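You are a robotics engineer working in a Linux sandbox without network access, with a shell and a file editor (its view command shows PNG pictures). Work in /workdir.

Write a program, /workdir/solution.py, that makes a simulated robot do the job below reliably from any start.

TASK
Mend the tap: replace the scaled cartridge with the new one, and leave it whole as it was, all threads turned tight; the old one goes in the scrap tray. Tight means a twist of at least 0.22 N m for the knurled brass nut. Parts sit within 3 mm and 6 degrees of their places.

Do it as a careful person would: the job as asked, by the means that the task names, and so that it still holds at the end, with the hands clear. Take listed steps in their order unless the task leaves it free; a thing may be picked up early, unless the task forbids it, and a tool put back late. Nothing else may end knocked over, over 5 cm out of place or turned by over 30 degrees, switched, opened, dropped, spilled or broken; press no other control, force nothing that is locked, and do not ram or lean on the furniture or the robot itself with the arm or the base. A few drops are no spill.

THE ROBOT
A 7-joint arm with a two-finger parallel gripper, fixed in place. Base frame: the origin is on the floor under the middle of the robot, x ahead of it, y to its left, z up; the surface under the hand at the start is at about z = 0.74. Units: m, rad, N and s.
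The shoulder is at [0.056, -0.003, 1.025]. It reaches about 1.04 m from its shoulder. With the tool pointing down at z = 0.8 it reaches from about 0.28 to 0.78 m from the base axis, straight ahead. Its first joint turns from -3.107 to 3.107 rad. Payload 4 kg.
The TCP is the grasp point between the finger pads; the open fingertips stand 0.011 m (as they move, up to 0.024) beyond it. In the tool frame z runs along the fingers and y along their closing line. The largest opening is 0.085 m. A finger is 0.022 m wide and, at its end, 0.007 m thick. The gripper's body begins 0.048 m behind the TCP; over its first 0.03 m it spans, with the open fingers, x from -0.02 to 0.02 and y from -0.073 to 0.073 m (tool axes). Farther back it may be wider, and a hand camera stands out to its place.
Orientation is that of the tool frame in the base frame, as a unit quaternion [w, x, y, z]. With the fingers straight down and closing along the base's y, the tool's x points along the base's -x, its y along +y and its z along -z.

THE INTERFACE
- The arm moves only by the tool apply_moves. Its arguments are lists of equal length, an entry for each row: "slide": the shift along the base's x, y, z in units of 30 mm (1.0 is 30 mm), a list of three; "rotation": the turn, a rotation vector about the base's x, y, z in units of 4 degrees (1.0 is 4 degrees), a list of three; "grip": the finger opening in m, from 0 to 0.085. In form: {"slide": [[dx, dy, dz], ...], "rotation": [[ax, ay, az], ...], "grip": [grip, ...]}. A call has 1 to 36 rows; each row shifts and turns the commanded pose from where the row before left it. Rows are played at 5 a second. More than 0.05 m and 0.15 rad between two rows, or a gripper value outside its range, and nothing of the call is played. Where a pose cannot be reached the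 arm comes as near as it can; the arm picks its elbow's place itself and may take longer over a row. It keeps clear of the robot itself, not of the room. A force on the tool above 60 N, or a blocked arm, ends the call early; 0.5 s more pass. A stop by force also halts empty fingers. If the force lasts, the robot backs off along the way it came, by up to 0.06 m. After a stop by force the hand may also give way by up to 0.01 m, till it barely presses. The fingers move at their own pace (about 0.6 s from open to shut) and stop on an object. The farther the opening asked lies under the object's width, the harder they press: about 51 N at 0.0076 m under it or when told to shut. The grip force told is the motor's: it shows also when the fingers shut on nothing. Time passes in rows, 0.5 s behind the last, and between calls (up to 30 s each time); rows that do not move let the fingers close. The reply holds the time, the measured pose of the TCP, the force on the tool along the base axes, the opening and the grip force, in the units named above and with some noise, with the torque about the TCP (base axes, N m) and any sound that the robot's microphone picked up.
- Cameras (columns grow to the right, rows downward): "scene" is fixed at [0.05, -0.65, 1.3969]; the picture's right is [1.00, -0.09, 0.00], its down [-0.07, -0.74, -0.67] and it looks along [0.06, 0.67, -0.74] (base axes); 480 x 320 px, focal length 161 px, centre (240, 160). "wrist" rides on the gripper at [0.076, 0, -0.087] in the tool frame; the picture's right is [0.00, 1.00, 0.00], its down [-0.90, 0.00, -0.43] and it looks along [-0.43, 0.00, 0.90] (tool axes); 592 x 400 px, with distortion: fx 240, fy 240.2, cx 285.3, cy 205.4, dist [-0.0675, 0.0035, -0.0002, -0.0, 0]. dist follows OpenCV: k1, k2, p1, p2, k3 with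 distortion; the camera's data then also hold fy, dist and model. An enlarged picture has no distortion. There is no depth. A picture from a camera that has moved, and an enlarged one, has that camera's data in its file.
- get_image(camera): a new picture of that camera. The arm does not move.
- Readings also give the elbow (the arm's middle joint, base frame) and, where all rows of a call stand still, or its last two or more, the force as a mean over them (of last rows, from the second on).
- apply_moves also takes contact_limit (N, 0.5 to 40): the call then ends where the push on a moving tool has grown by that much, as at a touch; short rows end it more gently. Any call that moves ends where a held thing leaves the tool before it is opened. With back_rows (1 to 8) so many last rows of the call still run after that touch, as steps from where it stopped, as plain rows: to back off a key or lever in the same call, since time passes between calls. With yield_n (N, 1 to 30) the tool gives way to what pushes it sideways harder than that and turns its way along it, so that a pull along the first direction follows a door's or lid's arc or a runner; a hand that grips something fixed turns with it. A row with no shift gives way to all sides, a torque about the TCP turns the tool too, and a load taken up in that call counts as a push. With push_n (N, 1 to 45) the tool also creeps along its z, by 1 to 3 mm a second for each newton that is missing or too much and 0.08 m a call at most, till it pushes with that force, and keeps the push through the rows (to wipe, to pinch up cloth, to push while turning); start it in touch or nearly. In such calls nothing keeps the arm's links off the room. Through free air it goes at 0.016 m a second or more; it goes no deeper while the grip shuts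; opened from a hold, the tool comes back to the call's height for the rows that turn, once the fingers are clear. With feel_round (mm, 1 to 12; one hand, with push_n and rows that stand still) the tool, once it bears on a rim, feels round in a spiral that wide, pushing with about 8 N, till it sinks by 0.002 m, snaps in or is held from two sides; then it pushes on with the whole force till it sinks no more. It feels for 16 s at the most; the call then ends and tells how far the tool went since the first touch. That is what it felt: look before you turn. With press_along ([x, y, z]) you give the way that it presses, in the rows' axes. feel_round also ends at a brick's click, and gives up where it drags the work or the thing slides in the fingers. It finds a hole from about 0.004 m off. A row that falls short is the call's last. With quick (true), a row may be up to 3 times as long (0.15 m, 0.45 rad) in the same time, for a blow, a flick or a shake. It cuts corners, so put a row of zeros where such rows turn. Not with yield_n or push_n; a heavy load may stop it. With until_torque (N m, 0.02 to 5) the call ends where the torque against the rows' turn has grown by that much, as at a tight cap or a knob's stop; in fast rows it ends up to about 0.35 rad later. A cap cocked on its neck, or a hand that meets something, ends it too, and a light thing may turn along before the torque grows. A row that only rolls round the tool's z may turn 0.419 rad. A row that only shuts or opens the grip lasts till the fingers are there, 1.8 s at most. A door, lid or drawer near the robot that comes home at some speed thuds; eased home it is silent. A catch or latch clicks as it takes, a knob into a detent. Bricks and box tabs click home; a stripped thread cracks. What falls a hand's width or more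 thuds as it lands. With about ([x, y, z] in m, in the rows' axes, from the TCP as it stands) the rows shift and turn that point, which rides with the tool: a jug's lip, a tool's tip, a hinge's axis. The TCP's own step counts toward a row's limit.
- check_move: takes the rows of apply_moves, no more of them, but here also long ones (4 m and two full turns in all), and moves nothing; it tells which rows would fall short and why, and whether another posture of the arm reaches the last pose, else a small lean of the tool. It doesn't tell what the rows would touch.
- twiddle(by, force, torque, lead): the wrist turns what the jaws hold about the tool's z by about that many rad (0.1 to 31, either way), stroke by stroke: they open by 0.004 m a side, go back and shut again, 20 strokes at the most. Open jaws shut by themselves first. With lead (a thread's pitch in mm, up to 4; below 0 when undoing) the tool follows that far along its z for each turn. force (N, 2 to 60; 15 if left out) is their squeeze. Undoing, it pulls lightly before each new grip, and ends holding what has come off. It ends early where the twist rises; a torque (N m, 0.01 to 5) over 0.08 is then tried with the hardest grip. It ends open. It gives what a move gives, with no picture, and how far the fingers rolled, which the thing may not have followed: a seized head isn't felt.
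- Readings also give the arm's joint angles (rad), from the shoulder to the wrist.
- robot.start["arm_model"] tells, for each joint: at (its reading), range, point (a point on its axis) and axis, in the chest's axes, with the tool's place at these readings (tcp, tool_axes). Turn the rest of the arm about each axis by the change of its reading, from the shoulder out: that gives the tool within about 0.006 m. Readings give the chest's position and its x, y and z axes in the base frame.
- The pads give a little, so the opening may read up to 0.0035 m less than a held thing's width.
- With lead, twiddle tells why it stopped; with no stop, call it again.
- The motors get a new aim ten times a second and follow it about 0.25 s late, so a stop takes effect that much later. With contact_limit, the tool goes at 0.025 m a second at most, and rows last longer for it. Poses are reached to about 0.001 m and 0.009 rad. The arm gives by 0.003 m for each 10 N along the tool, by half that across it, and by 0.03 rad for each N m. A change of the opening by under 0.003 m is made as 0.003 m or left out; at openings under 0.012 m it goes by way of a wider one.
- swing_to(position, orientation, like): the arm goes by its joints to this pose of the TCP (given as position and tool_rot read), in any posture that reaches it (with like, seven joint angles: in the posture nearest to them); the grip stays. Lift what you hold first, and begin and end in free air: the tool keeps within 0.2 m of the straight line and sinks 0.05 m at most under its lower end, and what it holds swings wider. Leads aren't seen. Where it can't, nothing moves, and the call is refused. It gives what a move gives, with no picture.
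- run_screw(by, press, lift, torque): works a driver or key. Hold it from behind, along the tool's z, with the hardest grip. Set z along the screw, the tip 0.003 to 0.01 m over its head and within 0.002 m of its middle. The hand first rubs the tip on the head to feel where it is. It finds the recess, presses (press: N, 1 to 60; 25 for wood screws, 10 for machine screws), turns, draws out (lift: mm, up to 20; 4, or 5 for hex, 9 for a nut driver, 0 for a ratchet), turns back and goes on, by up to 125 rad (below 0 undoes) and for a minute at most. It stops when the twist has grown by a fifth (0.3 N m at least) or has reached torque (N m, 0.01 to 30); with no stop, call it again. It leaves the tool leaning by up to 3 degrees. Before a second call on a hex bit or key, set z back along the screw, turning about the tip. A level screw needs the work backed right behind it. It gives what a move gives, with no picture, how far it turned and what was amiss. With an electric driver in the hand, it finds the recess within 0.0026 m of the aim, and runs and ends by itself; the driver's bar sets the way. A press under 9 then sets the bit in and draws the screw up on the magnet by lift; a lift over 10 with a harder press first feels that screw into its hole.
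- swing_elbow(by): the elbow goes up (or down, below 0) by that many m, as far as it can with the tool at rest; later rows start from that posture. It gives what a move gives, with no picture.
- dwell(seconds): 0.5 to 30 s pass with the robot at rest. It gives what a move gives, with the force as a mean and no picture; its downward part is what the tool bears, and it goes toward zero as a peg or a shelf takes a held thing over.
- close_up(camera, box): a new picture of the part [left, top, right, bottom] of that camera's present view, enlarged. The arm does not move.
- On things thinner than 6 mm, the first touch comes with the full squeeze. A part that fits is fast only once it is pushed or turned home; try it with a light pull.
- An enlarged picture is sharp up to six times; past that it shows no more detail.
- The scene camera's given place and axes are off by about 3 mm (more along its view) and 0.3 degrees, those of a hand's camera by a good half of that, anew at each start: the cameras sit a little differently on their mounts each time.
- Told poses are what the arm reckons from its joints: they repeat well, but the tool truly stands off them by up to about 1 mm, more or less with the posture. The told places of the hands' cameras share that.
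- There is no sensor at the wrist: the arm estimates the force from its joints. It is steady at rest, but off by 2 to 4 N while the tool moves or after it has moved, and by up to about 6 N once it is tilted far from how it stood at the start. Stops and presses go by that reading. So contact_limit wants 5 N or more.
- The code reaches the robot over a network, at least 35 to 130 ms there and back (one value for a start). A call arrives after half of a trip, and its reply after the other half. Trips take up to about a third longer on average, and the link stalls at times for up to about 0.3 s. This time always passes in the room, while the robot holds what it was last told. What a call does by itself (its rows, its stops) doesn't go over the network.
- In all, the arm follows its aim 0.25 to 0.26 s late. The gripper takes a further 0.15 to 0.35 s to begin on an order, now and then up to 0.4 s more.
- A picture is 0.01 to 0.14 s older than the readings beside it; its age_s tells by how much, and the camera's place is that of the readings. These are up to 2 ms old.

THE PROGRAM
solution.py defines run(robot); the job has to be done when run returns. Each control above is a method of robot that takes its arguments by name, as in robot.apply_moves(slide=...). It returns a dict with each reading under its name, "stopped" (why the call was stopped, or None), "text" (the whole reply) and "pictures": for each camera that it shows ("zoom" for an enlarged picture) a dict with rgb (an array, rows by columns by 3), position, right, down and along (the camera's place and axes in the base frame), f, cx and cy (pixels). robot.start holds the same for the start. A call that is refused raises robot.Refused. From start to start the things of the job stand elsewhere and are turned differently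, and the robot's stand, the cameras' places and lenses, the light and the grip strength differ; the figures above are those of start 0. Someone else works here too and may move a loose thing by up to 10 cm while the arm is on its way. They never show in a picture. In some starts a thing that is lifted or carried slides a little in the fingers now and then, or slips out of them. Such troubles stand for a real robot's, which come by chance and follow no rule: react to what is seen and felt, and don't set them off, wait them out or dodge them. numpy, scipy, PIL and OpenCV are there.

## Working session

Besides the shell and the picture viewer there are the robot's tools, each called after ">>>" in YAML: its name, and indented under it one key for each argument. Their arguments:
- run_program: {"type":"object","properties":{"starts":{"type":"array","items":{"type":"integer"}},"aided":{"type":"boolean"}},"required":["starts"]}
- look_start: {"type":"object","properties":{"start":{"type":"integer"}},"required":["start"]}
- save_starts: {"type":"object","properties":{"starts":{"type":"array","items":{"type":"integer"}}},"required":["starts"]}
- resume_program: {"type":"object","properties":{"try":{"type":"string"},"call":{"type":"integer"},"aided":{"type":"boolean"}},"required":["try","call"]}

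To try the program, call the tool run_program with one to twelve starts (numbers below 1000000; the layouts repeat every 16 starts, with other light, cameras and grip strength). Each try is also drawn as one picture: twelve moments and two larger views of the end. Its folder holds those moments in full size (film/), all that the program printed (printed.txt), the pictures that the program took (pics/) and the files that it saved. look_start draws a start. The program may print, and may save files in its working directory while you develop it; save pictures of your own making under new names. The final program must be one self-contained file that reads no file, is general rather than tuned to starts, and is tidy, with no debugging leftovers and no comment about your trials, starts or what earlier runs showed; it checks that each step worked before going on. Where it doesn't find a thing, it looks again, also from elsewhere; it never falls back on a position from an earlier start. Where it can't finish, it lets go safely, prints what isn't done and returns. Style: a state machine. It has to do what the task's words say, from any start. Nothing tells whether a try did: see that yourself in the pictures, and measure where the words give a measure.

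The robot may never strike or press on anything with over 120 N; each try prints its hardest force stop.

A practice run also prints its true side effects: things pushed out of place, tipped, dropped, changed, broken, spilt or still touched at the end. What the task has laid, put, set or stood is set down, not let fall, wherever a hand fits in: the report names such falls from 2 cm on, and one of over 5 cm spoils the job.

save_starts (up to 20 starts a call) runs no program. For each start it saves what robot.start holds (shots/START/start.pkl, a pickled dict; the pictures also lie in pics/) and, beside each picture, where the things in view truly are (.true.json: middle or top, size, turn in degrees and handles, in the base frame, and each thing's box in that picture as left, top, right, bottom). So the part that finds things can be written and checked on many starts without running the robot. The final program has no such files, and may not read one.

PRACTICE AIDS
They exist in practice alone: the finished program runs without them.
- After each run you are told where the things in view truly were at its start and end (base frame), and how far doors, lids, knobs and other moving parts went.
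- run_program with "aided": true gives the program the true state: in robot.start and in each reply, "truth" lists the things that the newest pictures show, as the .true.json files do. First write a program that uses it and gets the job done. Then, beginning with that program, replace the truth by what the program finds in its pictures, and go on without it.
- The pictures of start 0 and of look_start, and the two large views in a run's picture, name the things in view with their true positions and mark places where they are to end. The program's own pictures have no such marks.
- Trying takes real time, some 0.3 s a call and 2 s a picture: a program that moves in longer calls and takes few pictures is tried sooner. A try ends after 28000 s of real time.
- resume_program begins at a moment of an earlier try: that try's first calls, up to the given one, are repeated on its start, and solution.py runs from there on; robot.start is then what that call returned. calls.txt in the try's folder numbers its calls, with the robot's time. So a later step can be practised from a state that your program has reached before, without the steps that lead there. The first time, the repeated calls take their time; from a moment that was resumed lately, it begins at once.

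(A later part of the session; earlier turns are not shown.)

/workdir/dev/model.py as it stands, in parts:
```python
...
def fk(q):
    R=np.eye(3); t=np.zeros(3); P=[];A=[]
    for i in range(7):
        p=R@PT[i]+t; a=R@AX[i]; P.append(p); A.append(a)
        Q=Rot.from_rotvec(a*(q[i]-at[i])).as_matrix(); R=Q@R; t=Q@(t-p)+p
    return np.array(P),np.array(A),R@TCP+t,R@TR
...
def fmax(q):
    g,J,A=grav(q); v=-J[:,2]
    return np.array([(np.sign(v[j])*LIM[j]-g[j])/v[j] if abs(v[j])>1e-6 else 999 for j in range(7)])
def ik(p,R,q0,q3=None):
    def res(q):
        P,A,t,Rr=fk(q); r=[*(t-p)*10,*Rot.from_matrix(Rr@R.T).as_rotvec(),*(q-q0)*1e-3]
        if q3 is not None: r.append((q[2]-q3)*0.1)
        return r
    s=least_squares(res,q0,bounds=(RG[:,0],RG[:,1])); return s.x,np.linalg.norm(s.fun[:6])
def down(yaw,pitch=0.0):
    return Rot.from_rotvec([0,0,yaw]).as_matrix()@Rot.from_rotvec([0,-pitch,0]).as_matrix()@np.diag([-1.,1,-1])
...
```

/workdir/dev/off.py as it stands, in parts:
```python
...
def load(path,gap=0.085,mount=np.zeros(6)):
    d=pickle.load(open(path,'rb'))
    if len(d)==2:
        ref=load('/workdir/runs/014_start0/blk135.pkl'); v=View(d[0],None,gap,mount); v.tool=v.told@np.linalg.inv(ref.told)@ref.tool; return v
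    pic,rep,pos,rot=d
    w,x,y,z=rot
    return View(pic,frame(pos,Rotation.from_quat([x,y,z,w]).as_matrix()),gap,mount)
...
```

```bash
cd /workdir; sed -n '/^def run/,$p' runs/013_start4/solution.py; for s in 1 2 3; do cut -c1-170 runs/013_start$s/printed.txt; done; grep -h -i "stopped\|heard" runs/008_start0/printed.txt runs/009_start0/printed.txt | cut -c1-260 | head -12
```

```text
def run(robot):
    a=Arm(robot)
    T=np.array([t for t in robot.start['truth'] if 'dome' in t['name']][0]['centre'])*[1,1,0]
    yaw=rad(135)
    f=np.array([1,-1,0])/2**.5; l=np.array([-f[1],f[0],0])
    def goc(p,R):
        a.go(p,R)
        for i in range(2):
            a.sync()
            if np.linalg.norm(a.p-p)>0.0007: a.go(p,R)
        a.cp,a.cR=p,R
    def pull():
        out=[]; z0=a.p[2]; F0=a.last['ft_force'][2]
        for i in range(22):
            r=a.rel([0,0,0.002],step=0.001,hold=1)
            if 'pop' in r['text']: print('POP',F0,out); return True
            out.append('%.0f/%.1f'%(F0-r['ft_force'][2],(a.p[2]-z0)*1e3))
            if r['stopped']: break
        print('NOPOP',out)
        return False
    Rt=down(yaw,-rad(40))
    def job(z,w,name):
        goc(T+Z(0.94)-f*0.02,Rt)
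        if abs(a.last['joint angles'][2])<0.8: a.last=robot.swing_elbow(by=-0.10)
        a.sync()
        goc(T+Z(z+0.03)-f*0.02,Rt); goc(T+Z(z)-f*0.008,Rt)
        print(a.last['joint angles'],a.last['elbow'])
        a.go(grip=0.0,hold=2,tag='grip'); a.pic(name=name); a.pic('scene',name=name+'_s')
        if pull(): a.go(T+Z(0.95)-f*0.008,step=0.005); tr(a,name); return True
    def park(P):
        goc(P+Z(0.95),Rt); a.go(P+Z(0.79))
        a.go(P+Z(0.74),contact_limit=6,step=0.002,tag=None)
        a.go(grip=0.085); a.go(P+Z(0.95))
    goc(T*0.8+Z(1.03),down(rad(45)))
    goc(T*0.85+Z(1.0),down(yaw))
    if not job(0.891,0.047,'lever'): return
    park(T-f*0.2+l*0.15)
    job(0.851,0.054,'dome')
[-1.374, 1.03, -1.138, 1.642, 1.742, 0.78, -1.243] [0.1211, -0.3531, 1.2459]
grip 17s p 553.2 -482.1 891.3 e 0.1 -0.2 -0.3 yaw 135.2 tl 26.3 -26.2 F -2.4 0.6 -0.3 M 0.11 -0.25 0.15 g 46.7 41.9
POP -0.3 ['5/0.0', '12/0.0', '15/0.4']
   T tap lever [0.535, -0.465, 0.946] -135.0 1 [0.928, 0.963]
[-1.342, 1.065, -1.049, 1.665, 1.84, 0.728, -1.346] [0.1349, -0.3581, 1.2341]
grip 50s p 553.0 -481.8 851.0 e 0.3 -0.5 0.0 yaw 135.3 tl 26.1 -26.1 F -1.5 0.0 -0.7 M 0.12 -0.14 0.17 g 54.0 44.9
POP -0.7 ['5/0.0', '12/0.0']
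   T chrome dome [0.558, -0.487, 0.946] -135.0 0 [0.926, 0.965]
[-1.653, 1.004, -1.187, 1.782, 1.737, 0.688, -1.133] [0.022, -0.3501, 1.256]
grip 20s p 446.9 -517.2 890.8 e 0.4 -0.1 0.2 yaw 134.7 tl 25.7 -26.2 F -0.9 2.2 1.7 M -0.05 -0.24 0.02 g 46.8 39.5
POP 1.7 ['4/0.1', '11/0.1', '17/0.1', '20/0.1', '23/0.2']
   T tap lever [0.43, -0.499, 0.946] -135.0 0 [0.93, 0.963]
[-1.623, 1.044, -1.096, 1.81, 1.883, 0.632, -1.269] [0.032, -0.3601, 1.2421]
grip 55s p 447.0 -517.4 851.6 e 0.3 0.1 -0.6 yaw 134.8 tl 26.0 -26.0 F -2.6 2.6 3.6 M 0.06 0.17 0.07 g 54.0 43.4
POP 3.6 ['4/0.0', '9/0.0', '13/0.0', '18/0.0']
   T chrome dome [0.453, -0.524, 0.946] -135.0 0 [0.927, 0.966]
[-1.206, 0.489, -0.206, 2.128, 0.487, -0.164, -0.241] [0.1251, -0.1859, 1.397]
grip 19s p 376.0 -446.0 891.4 e 0.3 -0.3 -0.4 yaw 134.8 tl 26.1 -26.1 F -1.3 0.9 1.3 M 0.11 0.13 0.05 g 46.8 39.1
POP 1.3 ['6/0.0', '12/0.0', '17/0.0', '21/0.1', '24/0.1']
   T tap lever [0.358, -0.429, 0.946] -135.0 0 [0.929, 0.962]
[-1.833, 1.127, -1.335, 2.133, 2.059, 0.874, -1.401] [-0.0479, -0.362, 1.2111]
grip 54s p 376.6 -446.4 851.3 e -0.3 0.1 -0.3 yaw 134.9 tl 26.0 -26.1 F -1.9 2.2 1.2 M -0.02 0.15 0.11 g 54.0 42.7
POP 1.2 ['6/0.0', '11/0.0']
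   T chrome dome [0.381, -0.452, 0.947] -135.0 0 [0.928, 0.967]
stop 233s p 360.6 -191.1 762.7 e -0.0 0.1 0.0 yaw 135.3 tl 0.1 -0.0 F 0.1 -1.3 -1.6 M 0.1 0.13 -0.04 g 48.8 50.8 stopped in row 9: the force on the tool changed by as much as was asked; the commanded pose now lies on the row's line, as far along as the tool go
stop 254s p 264.4 -583.1 827.4 e -0.4 1.1 0.0 yaw 135.2 tl -0.1 0.1 F -0.3 -1.8 -0.8 M 0.04 -0.13 -0.03 g 8.8 50.9 stopped in row 10: the force on the tool changed by as much as was asked; the commanded pose now lies on the row's line, as far along as the tool
stop 315s p 452.0 -452.1 858.3 e 0.5 -0.5 0.0 yaw 134.6 tl -0.1 0.0 F -0.1 -1.6 -1.1 M 0.12 0.15 0.21 g 48.8 51.0 stopped in row 29: the force on the tool changed by as much as was asked; the commanded pose now lies on the row's line, as far along as the tool 
twiddle 414s p 452.1 -452.6 852.9 e 0.0 0.0 0.0 yaw 14.7 tl 0.4 -0.2 F -2.0 0.2 -1.0 M -0.12 -0.23 0.06 g 72.8 0.0 fingers rolled: 5.637 strokes: 4 stopped: the twist at the wrist rose to the torque asked for
```

```bash
cd /workdir; cat dev/model.py | head -70; python3 - <<'E'
import pickle
s=pickle.load(open('shots/0/start.pkl','rb')); m=s['arm_model']
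print(m['range'])
E
```

```text
import pickle, numpy as np
from scipy.spatial.transform import Rotation as Rot
from scipy.optimize import least_squares
st=pickle.load(open('/workdir/shots/0/start.pkl','rb')); M=st['arm_model']; CH=np.array(st['chest position'])
at=np.array(M['at']); PT=np.array(M['point'])+CH; AX=np.array(M['axis']); AX/=np.linalg.norm(AX,axis=1)[:,None]
TCP=np.array(M['tcp'])+CH; TR=np.array(M['tool_axes']).T
RG=np.array(M['range'])
def fk(q):
    R=np.eye(3); t=np.zeros(3); P=[];A=[]
    for i in range(7):
        p=R@PT[i]+t; a=R@AX[i]; P.append(p); A.append(a)
        Q=Rot.from_rotvec(a*(q[i]-at[i])).as_matrix(); R=Q@R; t=Q@(t-p)+p
    return np.array(P),np.array(A),R@TCP+t,R@TR
def grav(q):
    P,A,tcp,R=fk(q)
    li=lambda a,b,s:a+(b-a)*s
    ms=[(1,1.164,li(P[1],P[2],.47)),(2,1.164,li(P[2],P[3],.56)),(3,.93,li(P[3],P[4],.36)),(4,.678,li(P[4],P[5],.6)),(5,.678,li(P[5],tcp,.147)),(6,.5,li(P[5],tcp,.44)),(6,1.05,li(P[5],tcp,.70))]
    tau=np.zeros(7)
    for l,m,c in ms:
        for j in range(l+1): tau[j]+=A[j]@np.cross(c-P[j],[0,0,-9.81*m])
    J=np.array([np.cross(A[j],tcp-P[j]) for j in range(7)])
    return tau,J,A
LIM=np.array([36,36,36,36,8.3,8.3,8.3])
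def fmax(q):
    g,J,A=grav(q); v=-J[:,2]
    return np.array([(np.sign(v[j])*LIM[j]-g[j])/v[j] if abs(v[j])>1e-6 else 999 for j in range(7)])
def ik(p,R,q0,q3=None):
    def res(q):
        P,A,t,Rr=fk(q); r=[*(t-p)*10,*Rot.from_matrix(Rr@R.T).as_rotvec(),*(q-q0)*1e-3]
        if q3 is not None: r.append((q[2]-q3)*0.1)
        return r
    s=least_squares(res,q0,bounds=(RG[:,0],RG[:,1])); return s.x,np.linalg.norm(s.fun[:6])
def down(yaw,pitch=0.0):
    return Rot.from_rotvec([0,0,yaw]).as_matrix()@Rot.from_rotvec([0,-pitch,0]).as_matrix()@np.diag([-1.,1,-1])
if __name__=='__main__':
    np.set_printoptions(precision=1,suppress=True,linewidth=150)
    for q,F,Mo in (([-0.958,0.97,-0.077,0.799,0.063,1.374,0.115],[4.5,-6.1,-16.1],[.24,-.24,0]),([-1.248,1.237,-1.358,0.78,1.192,1.662,-0.302],[.4,-2.6,-16.6],[0,0,0]),([-1.223,1.422,-1.899,0.78,1.705,1.908,-0.337],[5.1,-6.7,-16.2],[-.16,.08,0]),([-1.223,1.422,-1.899,0.78,1.705,1.908,-0.337],[8.4,-11.3,-17.4],[-.4,.25,0])):
        g,J,A=grav(q); print(g+J@F+A@Mo,fmax(q))
    for p in ([0.559,-0.488,0.885],[0.453,-0.523,0.885],[0.382,-0.452,0.885]):
        print(p)
        for pitch in (0,30,45,60,75):
            row=[]
            for az in (0,30,60):
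                for q3 in (0,-0.8,-1.5,0.8,1.5):
                    q,e=ik(np.array(p),down(np.radians(135+az),-np.radians(pitch)),np.array([-0.8,0.8,q3,1.2,0,0.8,0]),q3)
                    f=fmax(q); row.append('%4.1f/%d'%(f.min(),f.argmin()+1) if e<0.01 else '  --  ')
                row.append('|')
            print('%2d'%pitch,*row)
[[-3.05433, 3.05433], [-2.19911, 2.19911], [-3.05433, 3.05433], [0.03491, 2.53073], [-3.05433, 3.05433], [-2.04204, 2.04204], [-3.05433, 3.05433]]
```

```bash
cd /workdir; cat > dev/t6.py <<'E'
import sys; sys.path.insert(0,'dev')
from model import *
for p in ([0.559,-0.488,0.885],[0.453,-0.523,0.885],[0.382,-0.452,0.885]):
    print(p)
    for pitch in (0,25,40,55):
        row=[]
        for q3 in (0,-0.6,-0.9,-1.2,-1.5,-1.8):
            q,e=ik(np.array(p),down(np.radians(135),-np.radians(pitch)),np.array([-1.2,0.9,q3,1.5,1.2 if q3 else 0,0.8,-1 if q3 else 0]),q3)
            f=fmax(q); P=fk(q)[0]; row.append('%4.1f/%d z%.2f j6%5.2f'%(f.min(),f.argmin()+1,P[3][2],q[5]) if e<0.01 else '  --  ')
        print('%2d'%pitch,*row,sep=' | ')
E
python3 dev/t6.py
```

```text
[0.559, -0.488, 0.885]
 0 | 11.1/2 z1.20 j6 1.56 | 11.2/2 z1.18 j6 1.60 | 11.2/2 z1.17 j6 1.64 | 11.1/2 z1.15 j6 1.69 | 11.0/2 z1.13 j6 1.76 | 10.8/2 z1.11 j6 1.83
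25 | 17.2/2 z1.32 j6 0.61 | 18.6/2 z1.30 j6 0.72 | 19.9/2 z1.27 j6 0.86 | 20.9/2 z1.22 j6 1.05 | 20.9/2 z1.15 j6 1.27 | 19.8/2 z1.08 j6 1.52
40 | 19.7/2 z1.34 j6 0.09 | 21.8/2 z1.32 j6 0.38 | 24.1/2 z1.28 j6 0.59 | 25.9/2 z1.22 j6 0.84 | 26.3/2 z1.14 j6 1.13 | 24.8/2 z1.05 j6 1.41
55 | 20.9/2 z1.33 j6-0.43 | 23.5/2 z1.30 j6 0.56 | 26.3/2 z1.26 j6 0.71 | 29.0/2 z1.19 j6 0.91 | 26.1/5 z1.09 j6 1.15 | 26.7/5 z0.98 j6 1.39
[0.453, -0.523, 0.885]
 0 | 14.9/2 z1.26 j6 1.35 | 15.4/2 z1.24 j6 1.41 | 15.7/2 z1.22 j6 1.48 | 15.9/2 z1.18 j6 1.59 | 15.7/2 z1.14 j6 1.71 | 15.2/2 z1.10 j6 1.85
25 | 21.1/2 z1.35 j6 0.52 | 23.6/2 z1.33 j6 0.60 | 25.9/2 z1.29 j6 0.74 | 27.7/2 z1.24 j6 0.94 | 27.9/2 z1.17 j6 1.20 | 26.1/2 z1.09 j6 1.48
40 | 23.6/2 z1.36 j6 0.13 | 27.4/2 z1.34 j6 0.22 | 31.1/2 z1.30 j6 0.44 | 34.3/2 z1.24 j6 0.70 | 35.2/2 z1.15 j6 1.02 | 32.7/2 z1.05 j6 1.34
55 | 23.0/6 z1.35 j6-0.54 | 29.5/2 z1.32 j6 0.50 | 34.2/2 z1.28 j6 0.59 | 37.2/5 z1.20 j6 0.76 | 29.4/5 z1.10 j6 1.02 | 29.7/5 z0.98 j6 1.29
[0.382, -0.452, 0.885]
 0 | 25.4/2 z1.34 j6 1.08 | 27.3/2 z1.32 j6 1.15 | 29.2/2 z1.29 j6 1.25 | 30.5/2 z1.24 j6 1.40 | 30.4/2 z1.18 j6 1.60 | 28.7/2 z1.11 j6 1.84
25 | 32.4/2 z1.39 j6 0.36 | 37.6/2 z1.37 j6 0.42 | 42.8/2 z1.35 j6 0.56 | 47.6/2 z1.30 j6 0.79 | 48.6/2 z1.21 j6 1.11 | 44.3/2 z1.11 j6 1.48
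40 | 35.0/2 z1.39 j6-0.23 | 42.1/2 z1.38 j6 0.20 | 49.4/2 z1.35 j6-0.38 | 56.7/2 z1.29 j6 0.64 | 42.3/5 z1.19 j6 0.99 | 37.5/5 z1.07 j6 1.39
55 | 22.5/6 z1.37 j6-0.76 | 26.4/6 z1.35 j6-0.69 | 39.3/6 z1.31 j6-0.73 | 34.4/5 z1.23 j6 0.87 | 26.1/5 z1.11 j6 1.12 | 25.9/5 z0.98 j6 1.43
```

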